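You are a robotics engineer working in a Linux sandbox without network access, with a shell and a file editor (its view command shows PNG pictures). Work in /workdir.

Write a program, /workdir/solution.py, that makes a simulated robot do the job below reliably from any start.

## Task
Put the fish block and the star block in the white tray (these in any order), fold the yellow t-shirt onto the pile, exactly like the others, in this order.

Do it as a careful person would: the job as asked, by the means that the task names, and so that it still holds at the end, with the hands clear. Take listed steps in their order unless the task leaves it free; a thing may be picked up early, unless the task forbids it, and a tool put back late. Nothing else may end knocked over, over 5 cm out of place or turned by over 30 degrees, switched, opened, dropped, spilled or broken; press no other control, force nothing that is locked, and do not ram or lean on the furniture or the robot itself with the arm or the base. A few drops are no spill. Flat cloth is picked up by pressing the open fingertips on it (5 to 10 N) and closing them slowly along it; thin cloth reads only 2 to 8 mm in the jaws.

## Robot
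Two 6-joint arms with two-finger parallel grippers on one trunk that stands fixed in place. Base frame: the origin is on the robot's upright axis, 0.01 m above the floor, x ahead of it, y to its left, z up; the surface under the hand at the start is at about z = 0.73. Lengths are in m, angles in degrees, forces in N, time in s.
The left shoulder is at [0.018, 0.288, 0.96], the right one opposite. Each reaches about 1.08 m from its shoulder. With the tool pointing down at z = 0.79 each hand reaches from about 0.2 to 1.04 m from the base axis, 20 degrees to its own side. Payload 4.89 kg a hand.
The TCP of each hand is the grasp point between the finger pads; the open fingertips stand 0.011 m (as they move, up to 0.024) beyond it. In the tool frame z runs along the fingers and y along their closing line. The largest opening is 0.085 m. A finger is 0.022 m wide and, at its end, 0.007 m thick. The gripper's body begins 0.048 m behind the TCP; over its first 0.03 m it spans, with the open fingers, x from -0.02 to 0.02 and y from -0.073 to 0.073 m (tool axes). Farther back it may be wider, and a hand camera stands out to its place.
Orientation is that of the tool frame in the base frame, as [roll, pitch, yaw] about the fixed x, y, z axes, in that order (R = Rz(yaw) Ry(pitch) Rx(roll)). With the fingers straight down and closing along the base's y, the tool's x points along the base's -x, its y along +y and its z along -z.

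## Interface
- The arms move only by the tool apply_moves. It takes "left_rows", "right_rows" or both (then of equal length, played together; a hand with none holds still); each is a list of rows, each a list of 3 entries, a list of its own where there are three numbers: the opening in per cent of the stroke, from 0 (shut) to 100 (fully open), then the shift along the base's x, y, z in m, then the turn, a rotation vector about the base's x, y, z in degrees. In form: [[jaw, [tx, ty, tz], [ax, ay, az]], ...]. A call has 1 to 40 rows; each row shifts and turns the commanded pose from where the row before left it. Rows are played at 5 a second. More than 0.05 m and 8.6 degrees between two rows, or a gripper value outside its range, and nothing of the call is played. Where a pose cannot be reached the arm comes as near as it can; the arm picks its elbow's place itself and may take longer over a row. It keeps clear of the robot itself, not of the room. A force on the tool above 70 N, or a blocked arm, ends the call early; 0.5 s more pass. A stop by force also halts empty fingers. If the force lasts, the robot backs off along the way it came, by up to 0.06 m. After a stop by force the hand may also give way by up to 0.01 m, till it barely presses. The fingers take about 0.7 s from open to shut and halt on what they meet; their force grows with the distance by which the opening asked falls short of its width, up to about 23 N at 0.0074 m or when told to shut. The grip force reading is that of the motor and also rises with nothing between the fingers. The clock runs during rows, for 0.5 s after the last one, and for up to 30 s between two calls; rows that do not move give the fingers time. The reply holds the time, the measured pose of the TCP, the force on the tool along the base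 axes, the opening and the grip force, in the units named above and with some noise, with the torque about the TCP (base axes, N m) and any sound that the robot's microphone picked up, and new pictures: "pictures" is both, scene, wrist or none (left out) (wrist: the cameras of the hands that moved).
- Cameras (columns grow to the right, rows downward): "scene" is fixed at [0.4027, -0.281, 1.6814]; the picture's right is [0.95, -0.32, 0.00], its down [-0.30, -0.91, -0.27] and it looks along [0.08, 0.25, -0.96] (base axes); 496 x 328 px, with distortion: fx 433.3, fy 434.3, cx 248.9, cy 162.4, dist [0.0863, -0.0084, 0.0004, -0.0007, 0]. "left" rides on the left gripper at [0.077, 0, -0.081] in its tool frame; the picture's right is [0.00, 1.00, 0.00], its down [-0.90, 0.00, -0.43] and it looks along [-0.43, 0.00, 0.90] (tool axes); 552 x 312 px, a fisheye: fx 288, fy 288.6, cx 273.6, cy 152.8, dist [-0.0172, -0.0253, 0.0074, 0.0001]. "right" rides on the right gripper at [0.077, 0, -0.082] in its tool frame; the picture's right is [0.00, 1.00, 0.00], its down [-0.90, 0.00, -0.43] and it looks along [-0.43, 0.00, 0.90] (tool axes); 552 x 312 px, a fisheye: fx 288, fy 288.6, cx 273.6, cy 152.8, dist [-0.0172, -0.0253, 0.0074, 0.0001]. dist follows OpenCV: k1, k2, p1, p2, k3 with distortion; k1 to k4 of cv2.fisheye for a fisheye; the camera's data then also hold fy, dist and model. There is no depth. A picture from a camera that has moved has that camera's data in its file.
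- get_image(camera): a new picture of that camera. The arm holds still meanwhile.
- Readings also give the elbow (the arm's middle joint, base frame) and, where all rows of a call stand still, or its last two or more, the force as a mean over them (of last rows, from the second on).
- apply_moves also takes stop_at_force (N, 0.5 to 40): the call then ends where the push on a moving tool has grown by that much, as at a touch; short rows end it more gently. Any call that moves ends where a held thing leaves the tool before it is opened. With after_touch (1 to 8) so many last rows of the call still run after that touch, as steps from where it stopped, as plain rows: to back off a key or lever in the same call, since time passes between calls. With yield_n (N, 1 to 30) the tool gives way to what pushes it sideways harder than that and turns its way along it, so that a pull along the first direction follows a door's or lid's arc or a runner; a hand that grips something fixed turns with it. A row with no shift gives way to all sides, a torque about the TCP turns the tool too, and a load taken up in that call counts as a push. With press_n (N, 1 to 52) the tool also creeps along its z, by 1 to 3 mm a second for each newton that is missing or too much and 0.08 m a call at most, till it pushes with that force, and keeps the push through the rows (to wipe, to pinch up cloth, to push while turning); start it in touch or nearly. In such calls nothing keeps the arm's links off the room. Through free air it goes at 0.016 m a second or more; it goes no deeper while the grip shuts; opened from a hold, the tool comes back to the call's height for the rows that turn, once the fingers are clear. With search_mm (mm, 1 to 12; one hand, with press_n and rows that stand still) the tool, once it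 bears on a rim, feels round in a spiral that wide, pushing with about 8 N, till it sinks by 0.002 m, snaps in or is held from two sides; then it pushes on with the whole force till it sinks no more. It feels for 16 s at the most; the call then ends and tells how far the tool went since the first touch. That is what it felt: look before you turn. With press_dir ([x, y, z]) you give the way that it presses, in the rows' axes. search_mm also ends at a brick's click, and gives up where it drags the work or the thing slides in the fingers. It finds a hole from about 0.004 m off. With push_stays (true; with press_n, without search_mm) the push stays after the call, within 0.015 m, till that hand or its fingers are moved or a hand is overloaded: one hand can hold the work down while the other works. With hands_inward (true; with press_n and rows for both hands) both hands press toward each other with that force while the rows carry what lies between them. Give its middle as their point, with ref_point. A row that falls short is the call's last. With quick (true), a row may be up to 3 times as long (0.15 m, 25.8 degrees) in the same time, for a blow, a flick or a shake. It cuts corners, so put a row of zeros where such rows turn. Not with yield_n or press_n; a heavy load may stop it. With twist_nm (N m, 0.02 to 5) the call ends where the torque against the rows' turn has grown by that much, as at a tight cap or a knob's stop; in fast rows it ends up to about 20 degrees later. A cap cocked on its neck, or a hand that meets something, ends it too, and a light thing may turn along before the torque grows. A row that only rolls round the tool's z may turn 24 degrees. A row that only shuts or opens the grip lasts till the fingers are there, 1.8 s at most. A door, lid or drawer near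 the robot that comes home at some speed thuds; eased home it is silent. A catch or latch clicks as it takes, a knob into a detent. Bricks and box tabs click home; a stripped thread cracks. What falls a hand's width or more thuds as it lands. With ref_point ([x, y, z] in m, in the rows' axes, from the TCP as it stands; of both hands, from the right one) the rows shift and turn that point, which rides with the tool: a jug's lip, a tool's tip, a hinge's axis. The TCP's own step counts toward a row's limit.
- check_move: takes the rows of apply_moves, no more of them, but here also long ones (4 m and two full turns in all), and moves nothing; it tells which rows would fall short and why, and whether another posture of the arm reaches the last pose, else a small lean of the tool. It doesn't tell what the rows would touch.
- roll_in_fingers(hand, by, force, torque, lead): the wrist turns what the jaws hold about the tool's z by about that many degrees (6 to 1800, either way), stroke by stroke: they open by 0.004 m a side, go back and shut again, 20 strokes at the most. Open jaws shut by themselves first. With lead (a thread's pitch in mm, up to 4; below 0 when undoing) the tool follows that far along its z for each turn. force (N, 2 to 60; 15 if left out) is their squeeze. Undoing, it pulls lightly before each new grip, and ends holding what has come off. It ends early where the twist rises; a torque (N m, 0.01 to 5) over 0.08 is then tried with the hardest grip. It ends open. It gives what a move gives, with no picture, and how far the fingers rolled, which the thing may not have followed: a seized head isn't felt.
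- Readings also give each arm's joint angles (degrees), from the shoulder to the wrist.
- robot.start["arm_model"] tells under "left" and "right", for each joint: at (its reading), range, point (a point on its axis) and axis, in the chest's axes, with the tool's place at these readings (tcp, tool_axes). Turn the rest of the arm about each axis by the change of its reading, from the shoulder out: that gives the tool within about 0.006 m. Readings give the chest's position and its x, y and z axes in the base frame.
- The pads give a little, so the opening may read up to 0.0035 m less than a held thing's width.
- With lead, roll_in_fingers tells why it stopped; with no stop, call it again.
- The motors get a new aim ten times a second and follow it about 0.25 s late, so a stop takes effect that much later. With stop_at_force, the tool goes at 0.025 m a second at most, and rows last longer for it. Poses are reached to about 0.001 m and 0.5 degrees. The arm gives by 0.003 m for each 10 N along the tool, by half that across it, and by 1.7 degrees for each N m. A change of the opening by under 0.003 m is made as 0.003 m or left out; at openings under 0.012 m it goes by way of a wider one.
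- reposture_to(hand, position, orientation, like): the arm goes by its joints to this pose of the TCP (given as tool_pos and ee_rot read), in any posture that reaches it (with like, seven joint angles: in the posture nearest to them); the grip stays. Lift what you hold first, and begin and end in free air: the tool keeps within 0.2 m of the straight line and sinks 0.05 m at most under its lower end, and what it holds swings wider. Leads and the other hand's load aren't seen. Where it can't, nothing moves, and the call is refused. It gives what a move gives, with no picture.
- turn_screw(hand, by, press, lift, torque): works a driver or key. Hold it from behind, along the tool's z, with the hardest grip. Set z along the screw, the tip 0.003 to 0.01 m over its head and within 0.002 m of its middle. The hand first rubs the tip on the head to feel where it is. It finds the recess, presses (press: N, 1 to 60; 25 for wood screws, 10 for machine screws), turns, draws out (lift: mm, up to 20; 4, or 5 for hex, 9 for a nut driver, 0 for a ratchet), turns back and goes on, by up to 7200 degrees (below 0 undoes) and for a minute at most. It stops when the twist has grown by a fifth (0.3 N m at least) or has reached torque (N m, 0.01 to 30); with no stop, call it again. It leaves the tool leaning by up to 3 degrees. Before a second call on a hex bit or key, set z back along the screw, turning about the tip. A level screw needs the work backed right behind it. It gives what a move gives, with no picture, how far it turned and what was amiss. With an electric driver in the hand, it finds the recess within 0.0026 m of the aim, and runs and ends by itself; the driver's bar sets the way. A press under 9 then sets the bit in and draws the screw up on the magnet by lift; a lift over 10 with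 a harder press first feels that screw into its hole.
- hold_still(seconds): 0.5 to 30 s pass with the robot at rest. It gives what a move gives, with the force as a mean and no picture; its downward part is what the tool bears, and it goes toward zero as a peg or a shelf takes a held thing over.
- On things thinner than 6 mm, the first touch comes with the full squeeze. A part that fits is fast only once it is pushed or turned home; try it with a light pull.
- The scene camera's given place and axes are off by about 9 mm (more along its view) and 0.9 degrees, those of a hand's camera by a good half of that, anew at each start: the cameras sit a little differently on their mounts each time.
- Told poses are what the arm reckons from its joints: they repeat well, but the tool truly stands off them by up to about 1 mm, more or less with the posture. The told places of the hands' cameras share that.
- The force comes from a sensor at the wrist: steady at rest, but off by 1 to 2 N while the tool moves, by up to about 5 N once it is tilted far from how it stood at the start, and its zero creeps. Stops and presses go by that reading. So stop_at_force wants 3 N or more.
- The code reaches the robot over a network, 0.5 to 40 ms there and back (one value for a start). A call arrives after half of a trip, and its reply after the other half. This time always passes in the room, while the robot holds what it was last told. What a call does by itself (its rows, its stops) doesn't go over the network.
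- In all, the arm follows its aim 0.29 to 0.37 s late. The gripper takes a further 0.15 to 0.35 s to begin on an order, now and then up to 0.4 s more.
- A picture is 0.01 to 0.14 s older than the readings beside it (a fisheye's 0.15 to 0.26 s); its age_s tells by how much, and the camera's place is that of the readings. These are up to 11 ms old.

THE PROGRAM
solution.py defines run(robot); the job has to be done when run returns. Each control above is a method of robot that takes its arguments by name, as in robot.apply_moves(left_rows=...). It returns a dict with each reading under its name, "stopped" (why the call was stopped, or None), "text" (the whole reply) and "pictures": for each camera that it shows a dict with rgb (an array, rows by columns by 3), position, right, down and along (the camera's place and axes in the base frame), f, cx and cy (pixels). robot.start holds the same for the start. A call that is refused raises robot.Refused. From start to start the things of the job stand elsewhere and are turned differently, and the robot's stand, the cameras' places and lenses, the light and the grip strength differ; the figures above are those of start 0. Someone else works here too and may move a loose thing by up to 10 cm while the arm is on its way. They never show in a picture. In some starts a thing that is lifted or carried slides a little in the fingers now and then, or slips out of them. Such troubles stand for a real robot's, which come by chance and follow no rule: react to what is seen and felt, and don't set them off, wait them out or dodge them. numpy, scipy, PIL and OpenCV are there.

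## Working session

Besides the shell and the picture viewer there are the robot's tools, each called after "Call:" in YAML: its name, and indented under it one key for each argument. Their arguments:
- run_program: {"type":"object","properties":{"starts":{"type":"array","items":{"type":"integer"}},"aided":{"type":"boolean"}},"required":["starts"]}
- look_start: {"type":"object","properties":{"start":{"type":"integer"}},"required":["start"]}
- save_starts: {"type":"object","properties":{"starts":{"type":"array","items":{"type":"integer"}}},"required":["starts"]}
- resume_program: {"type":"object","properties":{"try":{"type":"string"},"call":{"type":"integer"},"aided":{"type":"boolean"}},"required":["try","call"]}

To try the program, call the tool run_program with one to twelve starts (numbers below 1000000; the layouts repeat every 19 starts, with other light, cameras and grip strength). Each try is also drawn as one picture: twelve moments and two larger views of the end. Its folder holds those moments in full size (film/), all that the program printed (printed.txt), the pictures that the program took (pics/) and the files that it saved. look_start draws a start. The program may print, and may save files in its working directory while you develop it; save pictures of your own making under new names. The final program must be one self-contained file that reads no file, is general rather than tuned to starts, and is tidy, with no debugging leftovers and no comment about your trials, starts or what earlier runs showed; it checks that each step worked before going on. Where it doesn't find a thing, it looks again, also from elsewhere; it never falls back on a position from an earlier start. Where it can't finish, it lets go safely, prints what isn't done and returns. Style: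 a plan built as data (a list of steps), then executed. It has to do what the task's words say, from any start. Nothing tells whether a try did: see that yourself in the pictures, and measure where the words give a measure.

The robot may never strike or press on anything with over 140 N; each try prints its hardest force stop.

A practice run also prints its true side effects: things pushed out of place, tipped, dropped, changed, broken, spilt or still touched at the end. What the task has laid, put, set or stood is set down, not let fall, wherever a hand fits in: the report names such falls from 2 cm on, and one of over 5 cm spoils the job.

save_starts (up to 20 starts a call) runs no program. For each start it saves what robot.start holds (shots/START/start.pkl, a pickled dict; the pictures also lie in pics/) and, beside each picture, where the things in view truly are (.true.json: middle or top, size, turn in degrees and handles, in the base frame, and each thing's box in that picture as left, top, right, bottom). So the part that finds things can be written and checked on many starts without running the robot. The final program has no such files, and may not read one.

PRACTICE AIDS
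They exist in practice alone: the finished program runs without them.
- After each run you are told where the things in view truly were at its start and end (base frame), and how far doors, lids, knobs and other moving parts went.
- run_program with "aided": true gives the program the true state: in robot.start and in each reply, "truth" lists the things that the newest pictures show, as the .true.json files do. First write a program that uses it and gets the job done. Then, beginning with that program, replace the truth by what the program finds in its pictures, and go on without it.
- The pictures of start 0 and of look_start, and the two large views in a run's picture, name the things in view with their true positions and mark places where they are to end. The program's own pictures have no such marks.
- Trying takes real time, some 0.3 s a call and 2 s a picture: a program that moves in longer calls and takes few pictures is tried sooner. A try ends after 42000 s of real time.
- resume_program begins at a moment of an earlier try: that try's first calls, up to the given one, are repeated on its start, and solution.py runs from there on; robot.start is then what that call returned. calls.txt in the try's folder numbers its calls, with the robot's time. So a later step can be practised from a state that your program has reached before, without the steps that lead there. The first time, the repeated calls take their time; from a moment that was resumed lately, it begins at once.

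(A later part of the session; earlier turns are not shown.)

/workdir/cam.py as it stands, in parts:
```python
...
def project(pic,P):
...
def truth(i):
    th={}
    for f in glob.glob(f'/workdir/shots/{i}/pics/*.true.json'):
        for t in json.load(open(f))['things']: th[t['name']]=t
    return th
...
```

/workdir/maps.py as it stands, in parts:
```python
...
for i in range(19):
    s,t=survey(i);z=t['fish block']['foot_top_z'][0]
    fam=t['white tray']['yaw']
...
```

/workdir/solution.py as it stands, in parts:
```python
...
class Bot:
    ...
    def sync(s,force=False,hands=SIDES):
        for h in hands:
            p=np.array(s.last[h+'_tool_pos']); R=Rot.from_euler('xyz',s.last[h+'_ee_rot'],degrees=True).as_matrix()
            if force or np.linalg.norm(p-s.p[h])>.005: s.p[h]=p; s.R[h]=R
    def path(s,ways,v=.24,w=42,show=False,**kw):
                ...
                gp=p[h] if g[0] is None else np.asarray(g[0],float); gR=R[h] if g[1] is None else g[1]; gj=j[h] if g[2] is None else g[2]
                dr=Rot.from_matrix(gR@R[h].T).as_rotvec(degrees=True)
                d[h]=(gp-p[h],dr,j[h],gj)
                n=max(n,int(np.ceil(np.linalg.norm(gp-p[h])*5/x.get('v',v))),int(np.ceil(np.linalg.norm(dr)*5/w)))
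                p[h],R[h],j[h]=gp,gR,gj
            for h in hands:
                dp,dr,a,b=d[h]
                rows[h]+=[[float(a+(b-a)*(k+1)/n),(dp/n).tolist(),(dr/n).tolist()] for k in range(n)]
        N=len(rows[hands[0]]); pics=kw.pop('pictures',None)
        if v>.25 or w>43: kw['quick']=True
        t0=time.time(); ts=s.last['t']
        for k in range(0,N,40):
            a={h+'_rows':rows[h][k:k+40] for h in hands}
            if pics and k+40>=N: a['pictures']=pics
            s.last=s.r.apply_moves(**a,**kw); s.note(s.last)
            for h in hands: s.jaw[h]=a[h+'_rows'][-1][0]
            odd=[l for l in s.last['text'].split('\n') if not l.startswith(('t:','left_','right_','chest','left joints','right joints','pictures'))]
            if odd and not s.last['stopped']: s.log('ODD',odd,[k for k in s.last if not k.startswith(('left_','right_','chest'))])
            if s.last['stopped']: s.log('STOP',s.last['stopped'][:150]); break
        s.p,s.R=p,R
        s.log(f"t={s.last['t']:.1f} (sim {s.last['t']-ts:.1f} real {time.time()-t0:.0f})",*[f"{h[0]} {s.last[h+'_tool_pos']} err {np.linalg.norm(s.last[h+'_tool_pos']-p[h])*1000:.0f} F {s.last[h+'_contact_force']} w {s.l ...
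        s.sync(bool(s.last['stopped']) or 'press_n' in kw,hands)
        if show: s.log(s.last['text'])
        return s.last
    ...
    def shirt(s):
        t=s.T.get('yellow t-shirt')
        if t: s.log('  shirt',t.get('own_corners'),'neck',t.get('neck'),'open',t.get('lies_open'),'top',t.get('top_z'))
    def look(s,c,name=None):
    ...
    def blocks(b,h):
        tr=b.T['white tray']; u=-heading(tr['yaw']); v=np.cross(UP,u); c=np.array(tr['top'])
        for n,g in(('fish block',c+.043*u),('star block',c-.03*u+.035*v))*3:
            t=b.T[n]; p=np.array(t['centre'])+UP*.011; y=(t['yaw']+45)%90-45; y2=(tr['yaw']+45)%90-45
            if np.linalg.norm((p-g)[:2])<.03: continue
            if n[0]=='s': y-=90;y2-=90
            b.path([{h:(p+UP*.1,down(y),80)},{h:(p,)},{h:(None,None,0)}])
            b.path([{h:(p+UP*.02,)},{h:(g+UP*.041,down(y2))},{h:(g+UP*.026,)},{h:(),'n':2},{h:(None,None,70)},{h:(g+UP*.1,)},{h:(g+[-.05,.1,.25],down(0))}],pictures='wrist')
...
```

View /workdir/view/z.png

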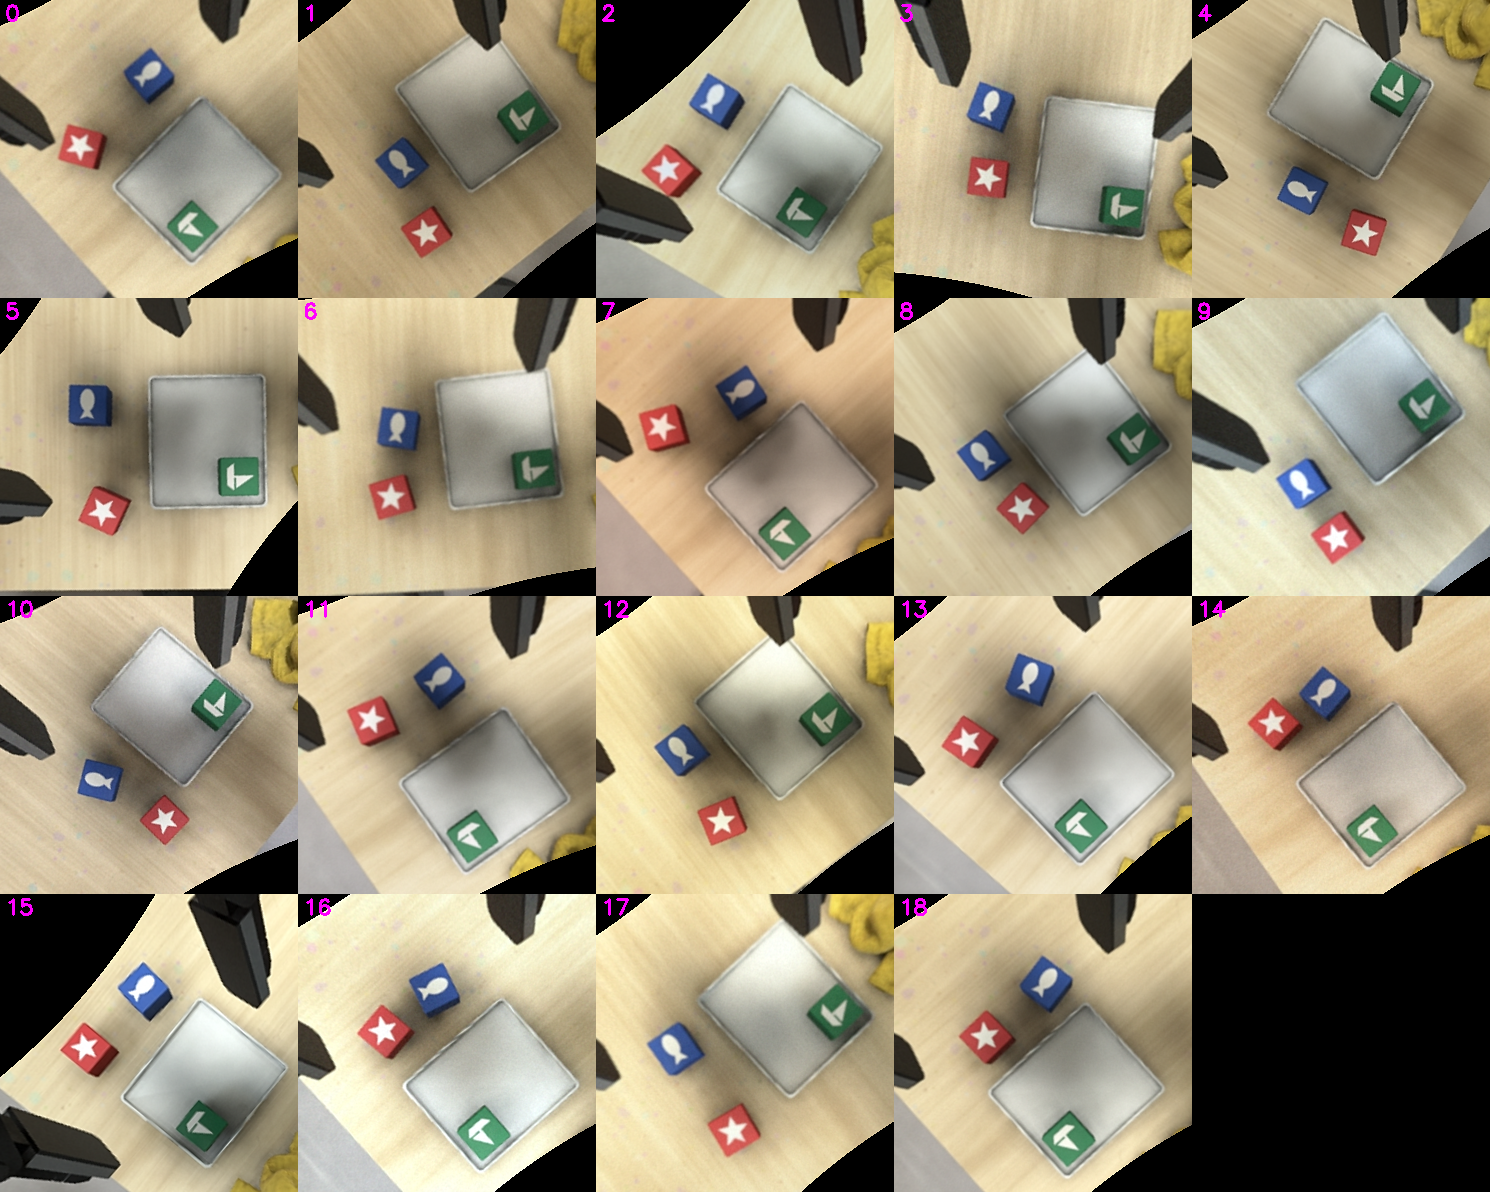

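```bash
cd /workdir && mkdir -p src && cat > src/a_arm.py <<'E'
"""Put two blocks in the white tray, then fold the yellow t-shirt onto its pile.

A hand's pose is the array [x, y, z, tilt_x, tilt_y, yaw, jaw]: the place of the
fingertips, the way the fingers point off the vertical (degrees), the turn about
them (degrees; at 0 they close along y) and the opening (per cent).
"""
import itertools
from dataclasses import dataclass

import cv2
import numpy as np
from scipy import ndimage, optimize
from scipy.spatial.transform import Rotation

HANDS = ("left", "right")
OTHER = {"left": "right", "right": "left"}
INWARD = {"left": -1.0, "right": 1.0}
ARM_AXIS = {"left": np.array([0.06, 0.42, 0.96]), "right": np.array([0.06, -0.42, 0.96])}
UPPER_ARM, FOREARM = 0.425, 0.392
EASY_STRETCH, FULL_STRETCH, LEAST_STRETCH = 0.795, 0.815, 0.2
UP = np.array([0.0, 0.0, 1.0])
XY, Z, TILT, YAW, JAW = slice(0, 2), 2, slice(3, 5), 5, 6


class Trouble(Exception):
    """A step cannot be done, or did not work."""


# ---------------------------------------------------------------- geometry

def length(v):
    return np.linalg.norm(v, axis=-1)


def unit(v):
    v = np.asarray(v, float)
    return v / (length(v)[..., None] + 1e-12)


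def heading(angle):
    return np.stack([np.cos(np.radians(angle)), np.sin(np.radians(angle))], -1)


def bearing(v):
    return np.degrees(np.arctan2(v[..., 1], v[..., 0]))


def wrap(angle, period=360.0):
    return (angle + period / 2) % period - period / 2


@dataclass
class Frame:
    """A place and a direction on the table."""
    origin: np.ndarray
    angle: float

    @property
    def axes(self):
        return heading(np.array([self.angle, self.angle + 90.0]))

    def at(self, local):
        return self.origin + np.asarray(local, float) @ self.axes

    def local(self, point):
        return (np.asarray(point, float) - self.origin) @ self.axes.T


def pose(xy, z, tilt=(0.0, 0.0), yaw=0.0, jaw=0.0):
    return np.array([xy[0], xy[1], z, tilt[0], tilt[1], yaw, jaw], float)


def altered(poses, up=0.0, jaw=None):
    poses = np.array(poses, float)
    poses[..., Z] += up
    if jaw is not None:
        poses[..., JAW] = jaw
    return poses


def tool_frame(poses):
    """The TCP's place and the tool's axes at these poses."""
    q = np.reshape(poses, (-1, 7))
    tilt = Rotation.from_rotvec(np.c_[q[:, 4], -q[:, 3], np.zeros(len(q))], degrees=True)
    spin = Rotation.from_rotvec(np.outer(q[:, YAW], UP), degrees=True)
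    axes = (tilt * spin).as_matrix() * [-1.0, 1.0, -1.0]
    finger = 0.024 - 0.013 * (np.clip(q[:, JAW], 0, 100) / 100) ** 2.2
    tcp = q[:, :3] - axes[:, :, 2] * finger[:, None]
    tcp[:, Z] += 0.009 * abs(axes[:, 2, 0]) + (0.000425 * q[:, JAW] + 0.005) * abs(axes[:, 2, 1])
    shape = np.shape(poses)[:-1]
    return tcp.reshape(shape + (3,)), axes.reshape(shape + (3, 3))


def pose_of_tool(hand, tcp, axes, jaw):
    """The inverse of tool_frame, with the yaw that this hand's wrist can take."""
    tilt = unit(axes[:2, 2]) * np.degrees(np.arccos(np.clip(-axes[2, 2], -1, 1)))
    upright = Rotation.from_rotvec([-tilt[1], tilt[0], 0], degrees=True).as_matrix() @ axes
    ahead = bearing(tcp - ARM_AXIS[hand])
    result = pose(tcp, tcp[Z], tilt, ahead + wrap(bearing(-upright[:, 0]) - ahead), jaw)
    result[:3] += tcp - tool_frame(result)[0]
    return result


# ---------------------------------------------------------------- the arms

class Posture:
    """How an arm stands at the given poses of its hand."""

    RADII = np.array([0.055, 0.038, 0.04, 0.04, 0.04, 0.02, 0.014, 0.022])

    def __init__(self, hand, poses):
        self.hand = hand
        self.jaw = np.asarray(poses)[..., JAW, None]
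        self.tcp, self.axes = tool_frame(poses)
        self.wrist = self.tcp - 0.242 * self.axes[..., 2]
        out = (self.wrist - ARM_AXIS[hand])[..., XY]
        swing = bearing(out) - INWARD[hand] * np.degrees(np.arcsin(np.minimum(1, 0.134 / length(out))))
        self.ahead = np.concatenate([heading(swing), np.zeros(np.shape(swing) + (1,))], -1)
        across = np.cross(UP, self.ahead)
        self.inward = INWARD[hand] * across
        self.link = unit(np.cross(self.axes[..., 2], across))
        self.forearm_end = self.wrist - 0.1 * self.link - 0.127 * self.inward
        self.stretch = length(self.forearm_end - ARM_AXIS[hand])

    def possible(self):
        """Within the joints' ranges and clear of the trunk."""
        roll = np.degrees(np.arccos(np.clip(-(self.axes[..., 0] * self.link).sum(-1), -1, 1)))
        return ((self.stretch < FULL_STRETCH) & (self.stretch > LEAST_STRETCH)
                & (roll < 168) & (self.tcp[..., 0] > 0.28))

    def capsules(self):
        """The ends of the rods that stand for elbow, forearm, wrist, gripper and camera."""
        x, y, z = np.moveaxis(self.axes, -1, 0)
        span = self.forearm_end - ARM_AXIS[self.hand]
        bend = (self.stretch ** 2 + UPPER_ARM ** 2 - FOREARM ** 2) / (2 * UPPER_ARM * self.stretch)
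        rise = np.arctan2(span[..., Z], (span * self.ahead).sum(-1)) + np.arccos(np.clip(bend, -1, 1))
        elbow = ARM_AXIS[self.hand] + UPPER_ARM * (np.cos(rise)[..., None] * self.ahead
                                                   + np.sin(rise)[..., None] * UP)
        knuckles, tips, camera = self.tcp - 0.07 * z, self.tcp + 0.005 * z, self.tcp + 0.077 * x - 0.09 * z
        rods = [(elbow + 0.147 * self.inward, elbow + 0.027 * self.inward),
                (elbow, self.forearm_end),
                (self.forearm_end - 0.02 * self.inward, self.forearm_end + 0.12 * self.inward),
                (self.wrist - 0.12 * self.link, self.wrist),
                (self.wrist - 0.02 * z, self.tcp - 0.1 * z),
                (knuckles - 0.05 * y, knuckles + 0.05 * y),
                (tips - 0.000425 * self.jaw * y, tips + 0.000425 * self.jaw * y),
                (camera, camera - 0.02 * z)]
        return np.stack([rod[0] for rod in rods], -2), np.stack([rod[1] for rod in rods], -2)


def segment_distance(a, b, c, d):
    u, v, w = b - a, d - c, a - c
    uu, uv, vv, uw, vw = [(p * q).sum(-1) + 1e-12 for p, q in ((u, u), (u, v), (v, v), (u, w), (v, w))]
    s = np.clip((uv * vw - vv * uw) / (uu * vv - uv * uv + 1e-14), 0, 1)
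    t = np.clip((uv * s + vw) / vv, 0, 1)
    s = np.clip((uv * t - uw) / uu, 0, 1)
    return length(w + s[..., None] * u - t[..., None] * v)


def arm_gap(poses):
    """The free space between the two arms; poses holds those of both hands."""
    a, b = (end[..., :, None, :] for end in Posture("left", poses["left"]).capsules())
    c, d = (end[..., None, :, :] for end in Posture("right", poses["right"]).capsules())
    return (segment_distance(a, b, c, d) - Posture.RADII[:, None] - Posture.RADII).min((-1, -2))


def within_reach(hand, poses, most=60.0, stretch=EASY_STRETCH):
    """The poses with the fingers pointed outward as far as the arm needs to get there."""
    poses = np.asarray(poses, float)
    extra = np.arange(0.0, most + 1, 2.0)
    outward = unit(poses[..., XY] - ARM_AXIS[hand][XY])
    trials = np.repeat(poses[..., None, :], len(extra), -2)
    trials[..., TILT] += extra[:, None] * outward[..., None, :]
    best = np.maximum(Posture(hand, trials).stretch, stretch).argmin(-1)
    return np.take_along_axis(trials, np.asarray(best)[..., None, None], -2)[..., 0, :]


def hand_options(hand, track, partner, closing, floor):
    """The best ways (costs, tracks) for one hand to hold itself along a track."""
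    leans = np.array([0.0] if partner is None else [0.0, 8.0, 16.0, 26.0])
    leaning = np.repeat(track[None], len(leans), 0)
    if partner is not None:
        leaning[..., TILT] += leans[:, None, None] * unit(partner[:, XY] - track[:, XY])
    leaning = within_reach(hand, leaning)
    ahead = bearing(track[:, XY] - ARM_AXIS[hand][XY])
    yaws = np.arange(0.0, 360.0, 15.0) if closing is None else np.ravel(np.add.outer(closing, [90.0, -90.0]))
    middle = (ahead - track[:, YAW]).mean()
    trials = np.repeat(leaning[:, None], len(yaws), 1)
    trials[..., YAW] += (middle + wrap(yaws - middle))[:, None]
    arm = Posture(hand, trials)
    twist = abs(trials[..., YAW] - ahead).max(-1)
    camera = (arm.tcp + arm.axes @ [0.077, 0, -0.081])[..., Z].min(-1) - floor
    cost = (length(trials[..., TILT] - track[:, TILT]).max(-1) ** 2 / 40 + 40 * abs(arm.axes[..., 0, 2, 1])
            + twist / 40 + 1000 * (~arm.possible().all(-1) | (twist > 160) | (camera < 0.04)))
    order = cost.argsort(-1)[:, :8]
    rows = np.arange(len(leans))[:, None]
    return cost[rows, order].ravel(), trials[rows, order].reshape(-1, len(track), 7)


def assign_hands(tracks, floor, closing=None, hands=None):
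    """Share tracks of fingertips among the hands; gives the cost and each hand's poses.

    The tracks' yaws are turns from the first pose on; closing lists, for each
    track, the directions in which the fingers may close at that pose.
    """
    tracks = np.asarray(tracks, float)
    closing = closing or [None] * len(tracks)
    partners = tracks[::-1] if len(tracks) == 2 else [None]
    best = (np.inf, None)
    for order in [hands] if hands else itertools.permutations(HANDS, len(tracks)):
        costs, ways = zip(*[hand_options(*each, floor) for each in zip(order, tracks, partners, closing)])
        total = costs[0]
        if len(tracks) == 2:
            gap = arm_gap({order[0]: ways[0][:, None], order[1]: ways[1][None]}).min(-1)
            total = total[:, None] + costs[1] + 600 * np.maximum(0.025 - gap, 0) + 1000 * (gap < 0.008)
        pick = np.unravel_index(total.argmin(), total.shape)
        if total[pick] < best[0]:
            best = (total[pick], {hand: way[k] for hand, way, k in zip(order, ways, pick)})
    return best


def stations(tracks):
    """Tracks by hand as a list of stations, each with one pose for every hand."""
    return [dict(zip(tracks, poses)) for poses in zip(*tracks.values())]


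class Arms:
    """Moves the hands through poses."""

    def __init__(self, robot):
        self.robot = robot
        self.reply = robot.start
        self.now = {hand: self.measured(hand, min(100.0, self.width(hand) / 0.00085)) for hand in HANDS}

    def width(self, hand):
        return self.reply[hand + "_width"]

    def force(self, hand):
        return np.array(self.reply[hand + "_contact_force"])

    def measured(self, hand, jaw):
        axes = Rotation.from_euler("xyz", self.reply[hand + "_ee_rot"], degrees=True).as_matrix()
        return pose_of_tool(hand, np.array(self.reply[hand + "_tool_pos"]), axes, jaw)

    def sampled(self, route, speed, spin):
        """Both hands' poses, one for each row, from where they are along a list of stations."""
        path = {hand: [self.now[hand]] for hand in HANDS}
        for station in route:
            steps = {hand: station.get(hand, path[hand][-1]) - path[hand][-1] for hand in HANDS}
            seconds = max(max(length(step[:3]) / station.get("speed", speed),
                              (length(step[TILT]) + abs(step[YAW])) / spin) for step in steps.values())
            count = max(station.get("rows", 1), int(np.ceil(5 * seconds)))
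            for hand, step in steps.items():
                path[hand].extend(path[hand][-1] + np.outer(np.arange(1, count + 1) / count, step))
        return {hand: np.array(poses) for hand, poses in path.items()}

    def fitted(self, route, speed, spin):
        path = self.sampled(route, speed, spin)
        for hand in HANDS:
            if any(hand in station for station in route):
                path[hand][1:] = within_reach(hand, path[hand][1:], 30.0, FULL_STRETCH - 0.001)
        return path

    def is_clear(self, route):
        path = self.fitted(route, 0.15, 40.0)
        gap = arm_gap(path)
        moving = [hand for hand in HANDS if any(hand in station for station in route)]
        return (gap[1:].min() > min(0.007, gap[0] - 0.002)
                and all(Posture(hand, path[hand][1:]).possible().all() for hand in moving))

    def move(self, route, speed=0.22, spin=42.0, **options):
        """Play a list of stations; tells whether the hands got to its end."""
        path = self.fitted(route, speed, spin)
        hands = [hand for hand in HANDS if any(hand in station for station in route)]
        rows = {}
        for hand in hands:
            tcp, axes = tool_frame(path[hand])
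            shifts = np.diff(tcp, axis=0)
            turns = Rotation.from_matrix(axes[1:] @ axes[:-1].transpose(0, 2, 1)).as_rotvec(degrees=True)
            if length(shifts).max() > 0.0499 or length(turns).max() > 8.59:
                options["quick"] = True
            jaws = np.clip(path[hand][1:, JAW], 0, 100).round(3)
            rows[hand] = [list(row) for row in zip(jaws.tolist(), shifts.round(6).tolist(), turns.round(4).tolist())]
        total = len(rows[hands[0]])
        for first in range(0, total, 40):
            self.reply = self.robot.apply_moves(
                **{hand + "_rows": rows[hand][first:first + 40] for hand in hands}, **options)
            cut_short = bool(self.reply["stopped"]) or "out of reach" in self.reply["text"]
            for hand in hands:
                aim = path[hand][min(first + 40, total)]
                reached = self.measured(hand, aim[JAW])
                astray = cut_short or "press_n" in options or length(reached[:3] - aim[:3]) > 0.005
                self.now[hand] = reached if astray else aim
            if cut_short:
                return False
        return True

    def here(self, hands, up=0.0, jaw=None):
        return {hand: altered(self.now[hand], up, jaw) for hand in hands}

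    def rest_pose(self, hand, z):
        return pose((0.5, -0.42 * INWARD[hand]), z, jaw=self.now[hand][JAW])

    def route_to(self, goal, height):
        """A way to the goal poses, at this height at least, that keeps the arms apart."""
        def raised(poses):
            return {hand: within_reach(hand, altered(q, max(0.0, height - q[Z])), 30.0, FULL_STRETCH - 0.004)
                    for hand, q in poses.items()}

        start, end = raised(self.now), raised(goal)
        rest = {hand: self.rest_pose(hand, max(height, start[hand][Z])) for hand in HANDS}
        detours = [[]] + [[{hand: end[hand]}] for hand in goal]
        for share in (0.35, 0.7, 1.0):
            aside = {hand: start[hand] + share * (rest[hand] - start[hand]) for hand in HANDS}
            for hand in goal:
                away = {OTHER[hand]: aside[OTHER[hand]]}
                detours += [[{**away, hand: end[hand]}], [away, {hand: end[hand]}]]
            detours.append([aside])
        detours += [[rest, {hand: end[hand]}] for hand in goal]
        for detour in detours:
            moving = [hand for hand in HANDS if any(hand in station for station in detour + [end])]
            lift = {hand: start[hand] for hand in moving if start[hand][Z] > self.now[hand][Z] + 0.002}
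            route = ([lift] if lift else []) + detour + [end]
            if self.is_clear(route + [goal]):
                return route
        raise Trouble("the arms are in each other's way")
E
cat > src/x_dev.py <<'E'

# ---- development only
import time, os, pickle
np.set_printoptions(precision=3,suppress=True,linewidth=200)
START=int(os.getcwd().split('start')[-1].split('_')[0]) if 'start' in os.getcwd() else 0
def log(*a):
    with open('log.txt','a') as f: print(*a,file=f)
class Spy:
    def __init__(s,r):
        s.r=r; s.start=r.start; s.Refused=r.Refused; s.T={}; s.n=0; s.note(r.start)
    def note(s,r): s.T.update({t['name']:t for t in (r.get('truth',[]) or [])})
    def __getattr__(s,name):
        def call(**k):
            t0=time.time(); r=getattr(s.r,name)(**k); s.n+=1; s.note(r)
            if name=='apply_moves':
                hs=[h for h in HANDS if h+'_rows' in k]
                log(f"#{s.n} t={r['t']:.1f} real {time.time()-t0:.0f}",*[f"{h[0]} {np.array(r[h+'_tool_pos'])} F {r[h+'_contact_force']} w {r[h+'_width']}" for h in hs])
                odd=[l[:200] for l in r['text'].split('\n') if not l.startswith(('t:','left_','right_','chest','left joints','right joints','pictures'))]
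                if odd: log('ODD',odd)
            if name=='get_image': pickle.dump((r['pictures'][k['camera']],dict(s.T)),open(f'p{s.n:03d}.pkl','wb')); log(f'#{s.n} picture',k['camera'])
            return r
        return call
E
cat > src/e1.py <<'E'
import sys; sys.path.insert(0,'/workdir')
from cam import project
def camera_pose(hand,eye,at,yaw,jaw=100):
    z=unit(np.asarray(at)-eye); x=-np.r_[heading(yaw),0]; x=unit(x-z*(x@z))
    R=np.column_stack([x,np.cross(z,x),z])@Rotation.from_euler('y',25.5,degrees=True).as_matrix()
    return pose_of_tool(hand,eye-R@[.077,0,-.081],R,jaw)
class X:
    def __init__(s,robot):
        s.r=Spy(robot); s.a=Arms(s.r); s.T=s.r.T; s.z=s.T['fish block']['foot_top_z'][0]
    def plan(s,tracks,closing=None,hands=None):
        c,t=assign_hands(tracks,s.z,closing,hands); log('plan',round(c,1),{h:(v[0].round(2).tolist(),v[-1].round(2).tolist()) for h,v in t.items()}); return t
    def pinch(s,t,jaw=45,f=7,height=.07,gap=.004):
        a=s.a; g={h:altered(v[0],gap,jaw) for h,v in t.items()}
        a.move(a.route_to(g,s.z+height)+[{**g,'speed':.15}],.5,90)
        a.move([{**a.here(t),'rows':2},{h:altered(a.now[h],0,0)+np.r_[tool_frame(a.now[h])[0]-tool_frame(altered(a.now[h],0,0))[0]+[.0002,0,0],0,0,0,0] for h in t},{}],press_n=f)
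    def stroke(s,t,v=.2,w=60,jaw=35,up=.05,back=None):
        a=s.a; a.move(stations(t)[1:],v,w)
        end=a.here(t,up,jaw)
        if back is not None:
            for h in t: end[h][XY]+=back
        a.move([a.here(t,.001,jaw),{'rows':2},end])
    def do(s,tracks,closing=None,hands=None,gap=.004,pj=45,**k):
        t=s.plan(tracks,closing,hands); s.pinch(t,gap=gap,jaw=pj); s.stroke(t,**k)
    def top(s,c,name,H=.45,h='left',z=0):
        a=s.a; yaw=bearing(c-ARM_AXIS[h][XY]); q=camera_pose(h,np.r_[c-.05*heading(yaw),s.z+H],np.r_[c+.0*heading(yaw),s.z],yaw)
        a.move(a.route_to({h:q},s.z+.08)+[{OTHER[h]:a.rest_pose(OTHER[h],s.z+.15)}] if not a.is_clear([{h:q,OTHER[h]:a.rest_pose(OTHER[h],s.z+.15)}]) else [{h:q,OTHER[h]:a.rest_pose(OTHER[h],s.z+.15)},{}],.6,110)
        pic=s.r.get_image(camera=h)['pictures'][h]; pickle.dump((pic,dict(s.T)),open(name+'.pkl','wb'))
        t=s.T['yellow t-shirt']; log(name,t.get('own_corners'),t.get('neck'),'open',t.get('lies_open'),'top',round(t.get('top_z')-s.z,3)); return pic
    def own(s):
        t=s.T['yellow t-shirt']; return np.array(t['own_corners']+[t['neck']])[:,:2]
    def drag(s,p,q,closing,turn=0,hands=None):
        a=s.a; t=s.plan([[pose(p+(q-p)*k,s.z+.005,yaw=turn*k) for k in np.linspace(0,1,5)]],[closing],hands); (h,v),=t.items()
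        g={h:altered(v[0],0,25)}
        a.move(a.route_to(g,s.z+.13)+[{**g,'speed':.15}],.5,90); a.move([{h:v[0]},{'rows':3}]); s.stroke(t,v=.12,w=30,jaw=25,up=.07); return h
    def blocks(s):
        a=s.a; h='left'; tr=s.T['white tray']; F=Frame(np.array(tr['top'][:2]),tr['yaw']+180)
        for n,g in(('fish block',F.at([.043,-.03])),('star block',F.at([-.043,.035])))*3:
            t=s.T[n]; p=np.array(t['centre'][:2]); y=wrap(t['yaw'],90); y2=wrap(F.angle,90)
            if length(p-g)<.03: continue
            if n[0]=='s': y-=90;y2-=90
            a.move([{h:pose(p,s.z+.1,yaw=y,jaw=75)},{h:pose(p,s.z+.008,yaw=y,jaw=75)},{h:pose(p,s.z+.004,yaw=y,jaw=40)},{'rows':3}])
            a.move([a.here([h],.022),{h:pose(g,s.z+.026,yaw=y2,jaw=40)},{h:pose(g,s.z+.009,yaw=y2,jaw=40)},{},{h:pose(g,s.z+.012,yaw=y2,jaw=64)},{'rows':3},{h:pose(g,s.z+.1,yaw=y2,jaw=64)},{h:pose(g+[-.05,.1],s.z+.25,jaw=75)}],pictures='wrist')
        return F
    def sil(s,pic,F,res=.002):
        A,L=np.meshgrid(np.arange(-.06,.43,res),np.arange(-.27,.27,res),indexing='ij'); P=F.at(np.stack([A,L],-1))
        u,v,ok=project(pic,np.dstack([P,np.full(A.shape,s.z+.004)])); im=cv2.remap(pic['rgb'],u.astype('f4'),v.astype('f4'),cv2.INTER_LINEAR).astype('f4')
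        im=cv2.GaussianBlur(im,(0,0),.8); r=im[...,2]/(im[...,1]+1); r0=np.median(r[(abs(L)<.05)&(abs(A-.15)<.08)])
        m=ndimage.binary_opening(ok&(r<r0*1.4)&(im[...,1]>60),iterations=2); lab,_=ndimage.label(m); m=lab==np.bincount(lab[m]).argmax()
        return np.c_[A[m],L[m]]
def run(robot):
    x=X(robot); a=x.a; z=x.z; K=START//19; log('K',K,z)
    F=x.blocks(); rim=F.at([.03,.073]); x.drag(rim,rim+[0,.45],F.angle+90,hands=['left'])
    S=Frame(np.array([.41,.0]),0.)
    def pair(F,W,pts): return [[pose(F.at([u,s*W/2]),z+h) for u,h in pts] for s in(1,-1)]
    oc=x.own(); A=oc[3]+[.005,-.003]; B=oc[2]+[.006,.002]
    t={'left':[pose(A,z,15*heading(-150),-90)],'right':[pose(B,z,15*heading(45),0)]}
    x.pinch(t,height=.15)
    L1=pair(S,.425,[(.32,.36),(.32,.29),(.18,.11),(.04,.01)])
    t={'left':[t['left'][0],pose(A+.02,z+.25,15*heading(-150),-90),pose([.58,.05],1.14,yaw=-30)]+[q+[0,0,0,0,0,-30,0] for q in L1[0]],
       'right':[t['right'][0],pose(B-.02,z+.25,15*heading(45),0),pose([.48,-.3],1.14,yaw=50)]+[q+[0,0,0,0,0,50,0] for q in L1[1]]}
    x.stroke(t,v=.22,w=42); x.top(S.at([.18,0]),'s1')
    oc=x.own(); L2=pair(S,.26,[(.15,.2),(-.02,.39),(.01,.33),(.17,.12),(.34,.012)])
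    x.do([[pose(oc[0]+[-.012,-.012],z)]+L2[0],[pose(oc[1]+[-.012,.012],z)]+L2[1]],[0,0] if K%2 else [90,90])
    def shirt(name):
        pic=x.top(S.at([.18,0]),name); return pic
    pic=shirt('s2'); oc=x.own(); H=(oc[0]+oc[1])/2; F=Frame(oc[4],bearing(H-oc[4])); Ln=length(H-oc[4])
    P=x.sil(pic,F); low=P[(P[:,0]>Ln-.12)&(P[:,0]<Ln-.03)]; off=np.array([np.percentile(P[abs(P[:,1])<.13,0],99.5)-Ln+.002,low[:,1].mean()]); P-=off; log('off',off,'L',Ln,'w',np.ptp(low[:,1]))
    # roll0, roll1, closing along(0)/across(90), inset, hem distance, overshoot
    V=[(0,0,0,.008,.015,0),(0,0,90,.008,.015,0),(35,35,0,.008,.015,0),(45,45,0,.004,.015,0),(0,45,90,.004,.015,0),(35,35,0,.008,.015,.015),
       (0,0,0,.008,.015,.015),(35,35,0,.008,.045,0),(0,0,90,0.,.03,0),(30,55,0,.008,.015,0),'tuck90','tuck0'][K%12]
    fl=.088
    for s in(-1,1):
        side=P[P[:,1]*s>0]*[1,s]; far=side[side[:,1]>side[:,1].max()-.008].mean(0); n=F.axes[1]*s
        if far[1]<.2: far=np.array([.095,side[abs(side[:,0]-.095)<.004,1].max()])
        hemw=side[abs(side[:,0]-Ln+.03)<.004,1].max(); log('sleeve',far,'hem',hemw)
        if isinstance(V,str):
            tr=[[pose(F.at([u,s*(fl+dy*r)]),z+h*r+(.006 if k else 0)) for k,(dy,h) in enumerate(((0,0),(-.3,.9),(-.8,1.1),(-.8,.9),(-.3,.45),(0,0)))] for u,r in((.05,.11),(Ln-.02,.065))]
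            x.do(tr,[int(V[4:])+F.angle]*2,v=.12)
        else:
            r0,r1,cl,ins,hd,ov=V; tr=[]
            for u,w in((far[0],far[1]-ins),(Ln-hd,hemw-ins)):
                r=w-fl; th=np.radians([0,30,60,90,120,150,180])
                tr.append([pose(F.at([u,s*(fl+r*np.cos(t)-ov*t/np.pi)]),z+(.007*t/np.pi)+.9*r*np.sin(t),n*(-r0+(r0+r1)*t/np.pi)) for t in th])
            x.do(tr,[cl+F.angle]*2,v=.12,back=-n*.03*np.sin(np.radians(r1)))
        pic=shirt('s3' if s<0 else 's4')
    P=x.sil(pic,F)-off
    def edges(u): q=P[abs(P[:,0]-u)<.01,1]; return q.max(),q.min()
    def half(u0,u1,roll):
        sg=np.sign(u1-u0); th=np.radians([0,30,60,90,120,150,180])
        return [[pose(F.at([(u0+u1)/2+(u0-u1)/2*np.cos(t),(e0+(e1-e0)*t/np.pi)-s*.02]),z+.012*t/np.pi+.75*abs(u0-u1)/2*np.sin(t),F.axes[0]*sg*roll*(1-2*t/np.pi)) for t in th] for s,e0,e1 in zip((1,-1),edges(np.clip(u0,.05,Ln-.03)),(fl,-fl))]
    var=K%3
    if var==0: x.do(half(Ln-.012,.012,25),[F.angle+90]*2,gap=.008)
    elif var==1: x.do(half(.022,Ln-.022,25),[F.angle+90]*2,gap=.008)
    else: x.do(half(.022,Ln-.022,0),[F.angle]*2,gap=.008)
    shirt('s5')
    if var==0: pts=[(.035,0),(.05,.08),(.13,.17),(.17,.2),(.17,.14),(.25,.09),(.33,.012)]
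    elif var==1: pts=[(Ln/2+.015,0),(Ln/2+.04,.1),(Ln/2+.12,.2),(Ln/2+.12,.16),(Ln/2+.04,.08),(Ln/2-.06,.01)]
    else: pts=[(Ln-.035,0),(Ln-.06,.1),(Ln-.15,.2),(Ln-.22,.2),(Ln-.22,.14),(Ln-.14,.07),(Ln-.05,.01)]
    x.do(pair(F,.14,pts),[F.angle+90*(K//3%2)]*2,gap=.012,v=.15)
    shirt('s6')
E
cat src/a_arm.py src/x_dev.py src/e1.py > solution.py
cat > fake.py <<'E'
# dry run of solution.py against a kinematic stand-in
import sys,os,copy,pickle,numpy as np
from scipy.spatial.transform import Rotation as Rot
sys.path.insert(0,'/workdir'); import cam
os.makedirs('/tmp/dry_start%s'%sys.argv[1],exist_ok=True); os.chdir('/tmp/dry_start%s'%sys.argv[1]); open('log.txt','w')
import solution as S
class Fake:
    class Refused(Exception): pass
    def __init__(s):
        s.start=cam.start(5); s.start['truth']=list(cam.truth(5).values()); s.s=dict(s.start); s.s['truth']=[]; s.s['text']='t: 0'; s.k=0
    def apply_moves(s,**k):
        for h in S.HANDS:
            p=np.array(s.s[h+'_tool_pos']); R=Rot.from_euler('xyz',s.s[h+'_ee_rot'],degrees=True); m=3 if k.get('quick') else 1
            for j,d,r in k.get(h+'_rows',[]):
                assert np.linalg.norm(d)<=.05*m and np.linalg.norm(r)<=8.6*m,(d,r)
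                p=p+d; R=Rot.from_rotvec(r,degrees=True)*R; n=len(k[h+'_rows'])
            s.s[h+'_tool_pos']=p.tolist(); s.s[h+'_ee_rot']=R.as_euler('xyz',degrees=True).tolist()
        s.s['t']+=.5+n/5; return dict(s.s)
    def get_image(s,camera):
        s.k+=1; pic,T=pickle.load(open('/workdir/runs/011_start100/s%d.pkl'%min(s.k,2),'rb')); d=np.array([.07,-.335,0]); pic['position']=pic['position']+d
        t=T['yellow t-shirt']; t['own_corners']=(np.array(t['own_corners'])+d).tolist(); t['neck']=(t['neck']+d).tolist()
        return {'pictures':{camera:pic},'truth':[t]}
S.run(Fake())
E
for k in 5 62 81 176 195; do python3 fake.py $k; grep plan /tmp/dry_start$k/log.txt | cut -c1-230; tail -3 /tmp/dry_start$k/log.txt | head -1| cut -c1-20; done
```

```text
plan 0.9 {'left': ([0.5, 0.11, 0.74, 0.0, 0.0, 1.0, 0.0], [0.5, 0.56, 0.74, 0.0, 0.0, 1.0, 0.0])}
#14 t=54.2 real 0 l 
plan 0.9 {'left': ([0.5, 0.11, 0.74, 0.0, 0.0, 1.0, 0.0], [0.5, 0.56, 0.74, 0.0, 0.0, 1.0, 0.0])}
#14 t=54.2 real 0 l 
plan 0.9 {'left': ([0.5, 0.11, 0.74, 0.0, 0.0, 1.0, 0.0], [0.5, 0.56, 0.74, 0.0, 0.0, 1.0, 0.0])}
#14 t=54.2 real 0 l 
plan 0.9 {'left': ([0.5, 0.11, 0.74, 0.0, 0.0, 1.0, 0.0], [0.5, 0.56, 0.74, 0.0, 0.0, 1.0, 0.0])}
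#14 t=54.2 real 0 l 
plan 0.9 {'left': ([0.5, 0.11, 0.74, 0.0, 0.0, 1.0, 0.0], [0.5, 0.56, 0.74, 0.0, 0.0, 1.0, 0.0])}
#14 t=54.2 real 0 l Traceback (most recent call last):
  File "/workdir/fake.py", line 23, in <module>
    S.run(Fake())
    ~~~~~^^^^^^^^
  File "/workdir/solution.py", line 405, in run
    x.pinch(t,height=.15)
    ~~~~~~~^^^^^^^^^^^^^^
  File "/workdir/solution.py", line 362, in pinch
    a.move(a.route_to(g,s.z+height)+[{**g,'speed':.15}],.5,90)
           ~~~~~~~~~~^^^^^^^^^^^^^^
  File "/workdir/solution.py", line 326, in route_to
    raise Trouble("the arms are in each other's way")
solution.Trouble: the arms are in each other's way
Traceback (most recent call last):
  File "/workdir/fake.py", line 23, in <module>
    S.run(Fake())
    ~~~~~^^^^^^^^
  File "/workdir/solution.py", line 405, in run
    x.pinch(t,height=.15)
    ~~~~~~~^^^^^^^^^^^^^^
  File "/workdir/solution.py", line 362, in pinch
    a.move(a.route_to(g,s.z+height)+[{**g,'speed':.15}],.5,90)
           ~~~~~~~~~~^^^^^^^^^^^^^^
  File "/workdir/solution.py", line 326, in route_to
    raise Trouble("the arms are in each other's way")
solution.Trouble: the arms are in each other's way
Traceback (most recent call last):
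  File "/workdir/fake.py", line 23, in <module>
    S.run(Fake())
    ~~~~~^^^^^^^^
  File "/workdir/solution.py", line 405, in run
    x.pinch(t,height=.15)
    ~~~~~~~^^^^^^^^^^^^^^
  File "/workdir/solution.py", line 362, in pinch
    a.move(a.route_to(g,s.z+height)+[{**g,'speed':.15}],.5,90)
           ~~~~~~~~~~^^^^^^^^^^^^^^
  File "/workdir/solution.py", line 326, in route_to
    raise Trouble("the arms are in each other's way")
solution.Trouble: the arms are in each other's way
Traceback (most recent call last):
  File "/workdir/fake.py", line 23, in <module>
    S.run(Fake())
    ~~~~~^^^^^^^^
  File "/workdir/solution.py", line 405, in run
    x.pinch(t,height=.15)
    ~~~~~~~^^^^^^^^^^^^^^
  File "/workdir/solution.py", line 362, in pinch
    a.move(a.route_to(g,s.z+height)+[{**g,'speed':.15}],.5,90)
           ~~~~~~~~~~^^^^^^^^^^^^^^
  File "/workdir/solution.py", line 326, in route_to
    raise Trouble("the arms are in each other's way")
solution.Trouble: the arms are in each other's way
Traceback (most recent call last):
  File "/workdir/fake.py", line 23, in <module>
    S.run(Fake())
    ~~~~~^^^^^^^^
  File "/workdir/solution.py", line 405, in run
    x.pinch(t,height=.15)
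    ~~~~~~~^^^^^^^^^^^^^^
  File "/workdir/solution.py", line 362, in pinch
    a.move(a.route_to(g,s.z+height)+[{**g,'speed':.15}],.5,90)
           ~~~~~~~~~~^^^^^^^^^^^^^^
  File "/workdir/solution.py", line 326, in route_to
    raise Trouble("the arms are in each other's way")
solution.Trouble: the arms are in each other's way
```

```bash
cd /workdir && python3 - <<'E'
from solution import *
import cam
T=cam.truth(5); oc=np.array(T['yellow t-shirt']['own_corners'])[:,:2]; z=.735
A=oc[3]+[.005,-.003]; B=oc[2]+[.006,.002]; print(A,B)
g={'left':pose(A,z,15*heading(-150),-90,45),'right':pose(B,z,15*heading(45),0,45)}
print(arm_gap(g),[(Posture(h,g[h]).stretch,Posture(h,g[h]).possible()) for h in g])
t=time.time();print(assign_hands([[pose(A,z,jaw=45),pose(A,z+.25)],[pose(B,z,jaw=45),pose(B,z+.25)]],z),time.time()-t)
print(assign_hands([[pose(A,z,jaw=45),pose(A,z+.25)],[pose(B,z,jaw=45),pose(B,z+.25)]],z,hands=HANDS))
E
```

```text
[ 0.57 -0.14] [ 0.403 -0.238]
0.13498383045071718 [(np.float64(0.6657510955995483), np.True_), (np.float64(0.19723012915692842), np.False_)]
(np.float64(0.11811144070347623), {'left': array([[  0.57 ,  -0.14 ,   0.735,   0.   ,   0.   , -45.   ,  45.   ],
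       [  0.57 ,  -0.14 ,   0.985,   0.   ,   0.   , -45.   ,   0.   ]]), 'right': array([[ 0.403, -0.238,  0.735,  0.   ,  0.   , 30.   , 45.   ],
       [ 0.403, -0.238,  0.985,  0.   ,  0.   , 30.   ,  0.   ]])}) 0.049103736877441406
(np.float64(0.11811144070347623), {'left': array([[  0.57 ,  -0.14 ,   0.735,   0.   ,   0.   , -45.   ,  45.   ],
       [  0.57 ,  -0.14 ,   0.985,   0.   ,   0.   , -45.   ,   0.   ]]), 'right': array([[ 0.403, -0.238,  0.735,  0.   ,  0.   , 30.   , 45.   ],
       [ 0.403, -0.238,  0.985,  0.   ,  0.   , 30.   ,  0.   ]])})
```

```bash
cd /workdir && sed -i 's/0.795, 0.815, 0.2$/0.795, 0.815, 0.18/' src/a_arm.py && cat src/a_arm.py src/x_dev.py src/e1.py > solution.py
for k in 5 24 43 62 81 100 119 138 157 176 195 214; do python3 fake.py $k 2>&1 | tail -4; grep plan /tmp/dry_start$k/log.txt | cut -d' ' -f2 | xargs; tail -3 /tmp/dry_start$k/log.txt | head -1| cut -c1-20; done; grep -v '^#' /tmp/dry_start62/log.txt | cut -c1-250
```

```text
0.9 2.1 2.8 2.9 17.8 3.1
#51 t=129.6 real 0 l
0.9 3.4 2.0 2.1 17.4 3.1
#51 t=128.2 real 0 l
0.9 2.1 2.8 2.9 3.2 3.1
#51 t=131.4 real 0 l
0.9 3.4 1013.7 1012.7 17.8 15.9
#51 t=130.8 real 0 l
0.9 2.1 2.0 2.1 17.4 15.6
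#51 t=128.6 real 0 l
0.9 3.4 2.9 2.9 3.2 15.5
#51 t=131.6 real 0 l
0.9 2.1 2.9 2.9 17.8 3.1
#51 t=129.8 real 0 l
0.9 3.4 2.8 2.9 17.4 3.1
#51 t=131.0 real 0 l
0.9 2.1 2.1 2.1 3.2 3.1
#51 t=129.2 real 0 l
0.9 3.4 7.0 6.8 17.8 15.9
#51 t=132.0 real 0 l
0.9 2.1 2.0 2.0 17.4 15.6
#51 t=128.4 real 0 l
0.9 3.4 2.7 2.6 3.2 15.5
#51 t=130.2 real 0 l
K 3 0.732
plan 0.9 {'left': ([0.5, 0.11, 0.74, 0.0, 0.0, 1.0, 0.0], [0.5, 0.56, 0.74, 0.0, 0.0, 1.0, 0.0])}
s1 [[0.7070000000000001, 0.15799999999999997, 0.75], [0.7150000000000001, -0.12500000000000003, 0.753], [0.453, -0.21300000000000002, 0.76], [0.442, 0.20500000000000002, 0.754]] [0.5529999999999999, 0.0030000000000000027, 0.755] open 0.73 top 0.042
plan 3.4 {'left': ([0.7, 0.15, 0.73, 0.0, 0.0, -90.0, 0.0], [0.75, 0.13, 0.74, 0.0, 0.0, -90.0, 0.0]), 'right': ([0.7, -0.11, 0.73, 0.0, 0.0, 90.0, 0.0], [0.75, -0.13, 0.74, 0.0, 0.0, 90.0, 0.0])}
s2 [[0.7709999999999999, 0.14699999999999996, 0.75], [0.774, -0.135, 0.76], [0.485, -0.13100000000000003, 0.753], [0.49, 0.15599999999999997, 0.758]] [0.401, -0.007000000000000006, 0.75] open 0.93 top 0.046
off [ 0.004 -0.003] L 0.37172738666931704 w 0.29400000000000026
sleeve [0.095 0.177] hem 0.14708933979406433
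plan 1013.7 {'left': ([0.5, -0.18, 0.73, 2.0, 40.15, -88.0, 0.0], [0.5, -0.01, 0.74, 1.57, -44.97, -88.0, 0.0]), 'right': ([0.76, -0.14, 0.73, -9.48, 43.78, -88.0, 0.0], [0.76, -0.03, 0.74, 0.57, -40.42, -88.0, 0.0])}
s3 [[0.7709999999999999, 0.14699999999999996, 0.75], [0.774, -0.135, 0.76], [0.485, -0.13100000000000003, 0.753], [0.49, 0.15599999999999997, 0.758]] [0.401, -0.007000000000000006, 0.75] open 0.93 top 0.046
sleeve [0.095 0.195] hem 0.14291066020593593
plan 1012.7 {'right': ([0.49, 0.19, 0.73, 3.88, -41.71, 92.0, 0.0], [0.5, -0.02, 0.74, -1.57, 44.97, 92.0, 0.0]), 'left': ([0.75, 0.14, 0.73, -6.32, -43.69, 92.0, 0.0], [0.76, 0.04, 0.74, -2.33, 39.33, 92.0, 0.0])}
s4 [[0.7709999999999999, 0.14699999999999996, 0.75], [0.774, -0.135, 0.76], [0.485, -0.13100000000000003, 0.753], [0.49, 0.15599999999999997, 0.758]] [0.401, -0.007000000000000006, 0.75] open 0.93 top 0.046
plan 17.8 {'left': ([0.76, 0.13, 0.73, -24.7, -8.87, 2.0, 0.0], [0.41, 0.06, 0.74, 25.26, -7.12, 2.0, 0.0]), 'right': ([0.76, -0.12, 0.73, -25.26, 7.12, 2.0, 0.0], [0.42, -0.07, 0.74, 24.7, 8.87, 2.0, 0.0])}
s5 [[0.7709999999999999, 0.14699999999999996, 0.75], [0.774, -0.135, 0.76], [0.485, -0.13100000000000003, 0.753], [0.49, 0.15599999999999997, 0.758]] [0.401, -0.007000000000000006, 0.75] open 0.93 top 0.046
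plan 15.9 {'left': ([0.43, 0.06, 0.73, 0.28, -8.0, 2.0, 0.0], [0.73, 0.07, 0.74, 0.28, -8.0, 2.0, 0.0]), 'right': ([0.44, -0.08, 0.73, 0.0, 0.0, 2.0, 0.0], [0.73, -0.07, 0.74, 0.0, 0.0, 2.0, 0.0])}
s6 [[0.7709999999999999, 0.14699999999999996, 0.75], [0.774, -0.135, 0.76], [0.485, -0.13100000000000003, 0.753], [0.49, 0.15599999999999997, 0.758]] [0.401, -0.007000000000000006, 0.75] open 0.93 top 0.046
```

```bash
cd /workdir && sed -i 's/(45,45,0,.004,.015,0)/(55,34,0,.004,.015,0)/' src/e1.py && cat src/a_arm.py src/x_dev.py src/e1.py > solution.py && python3 fake.py 62 && grep plan /tmp/dry_start62/log.txt | cut -d' ' -f2 | xargs
```

```text
0.9 3.4 13.9 14.5 17.8 15.9
```

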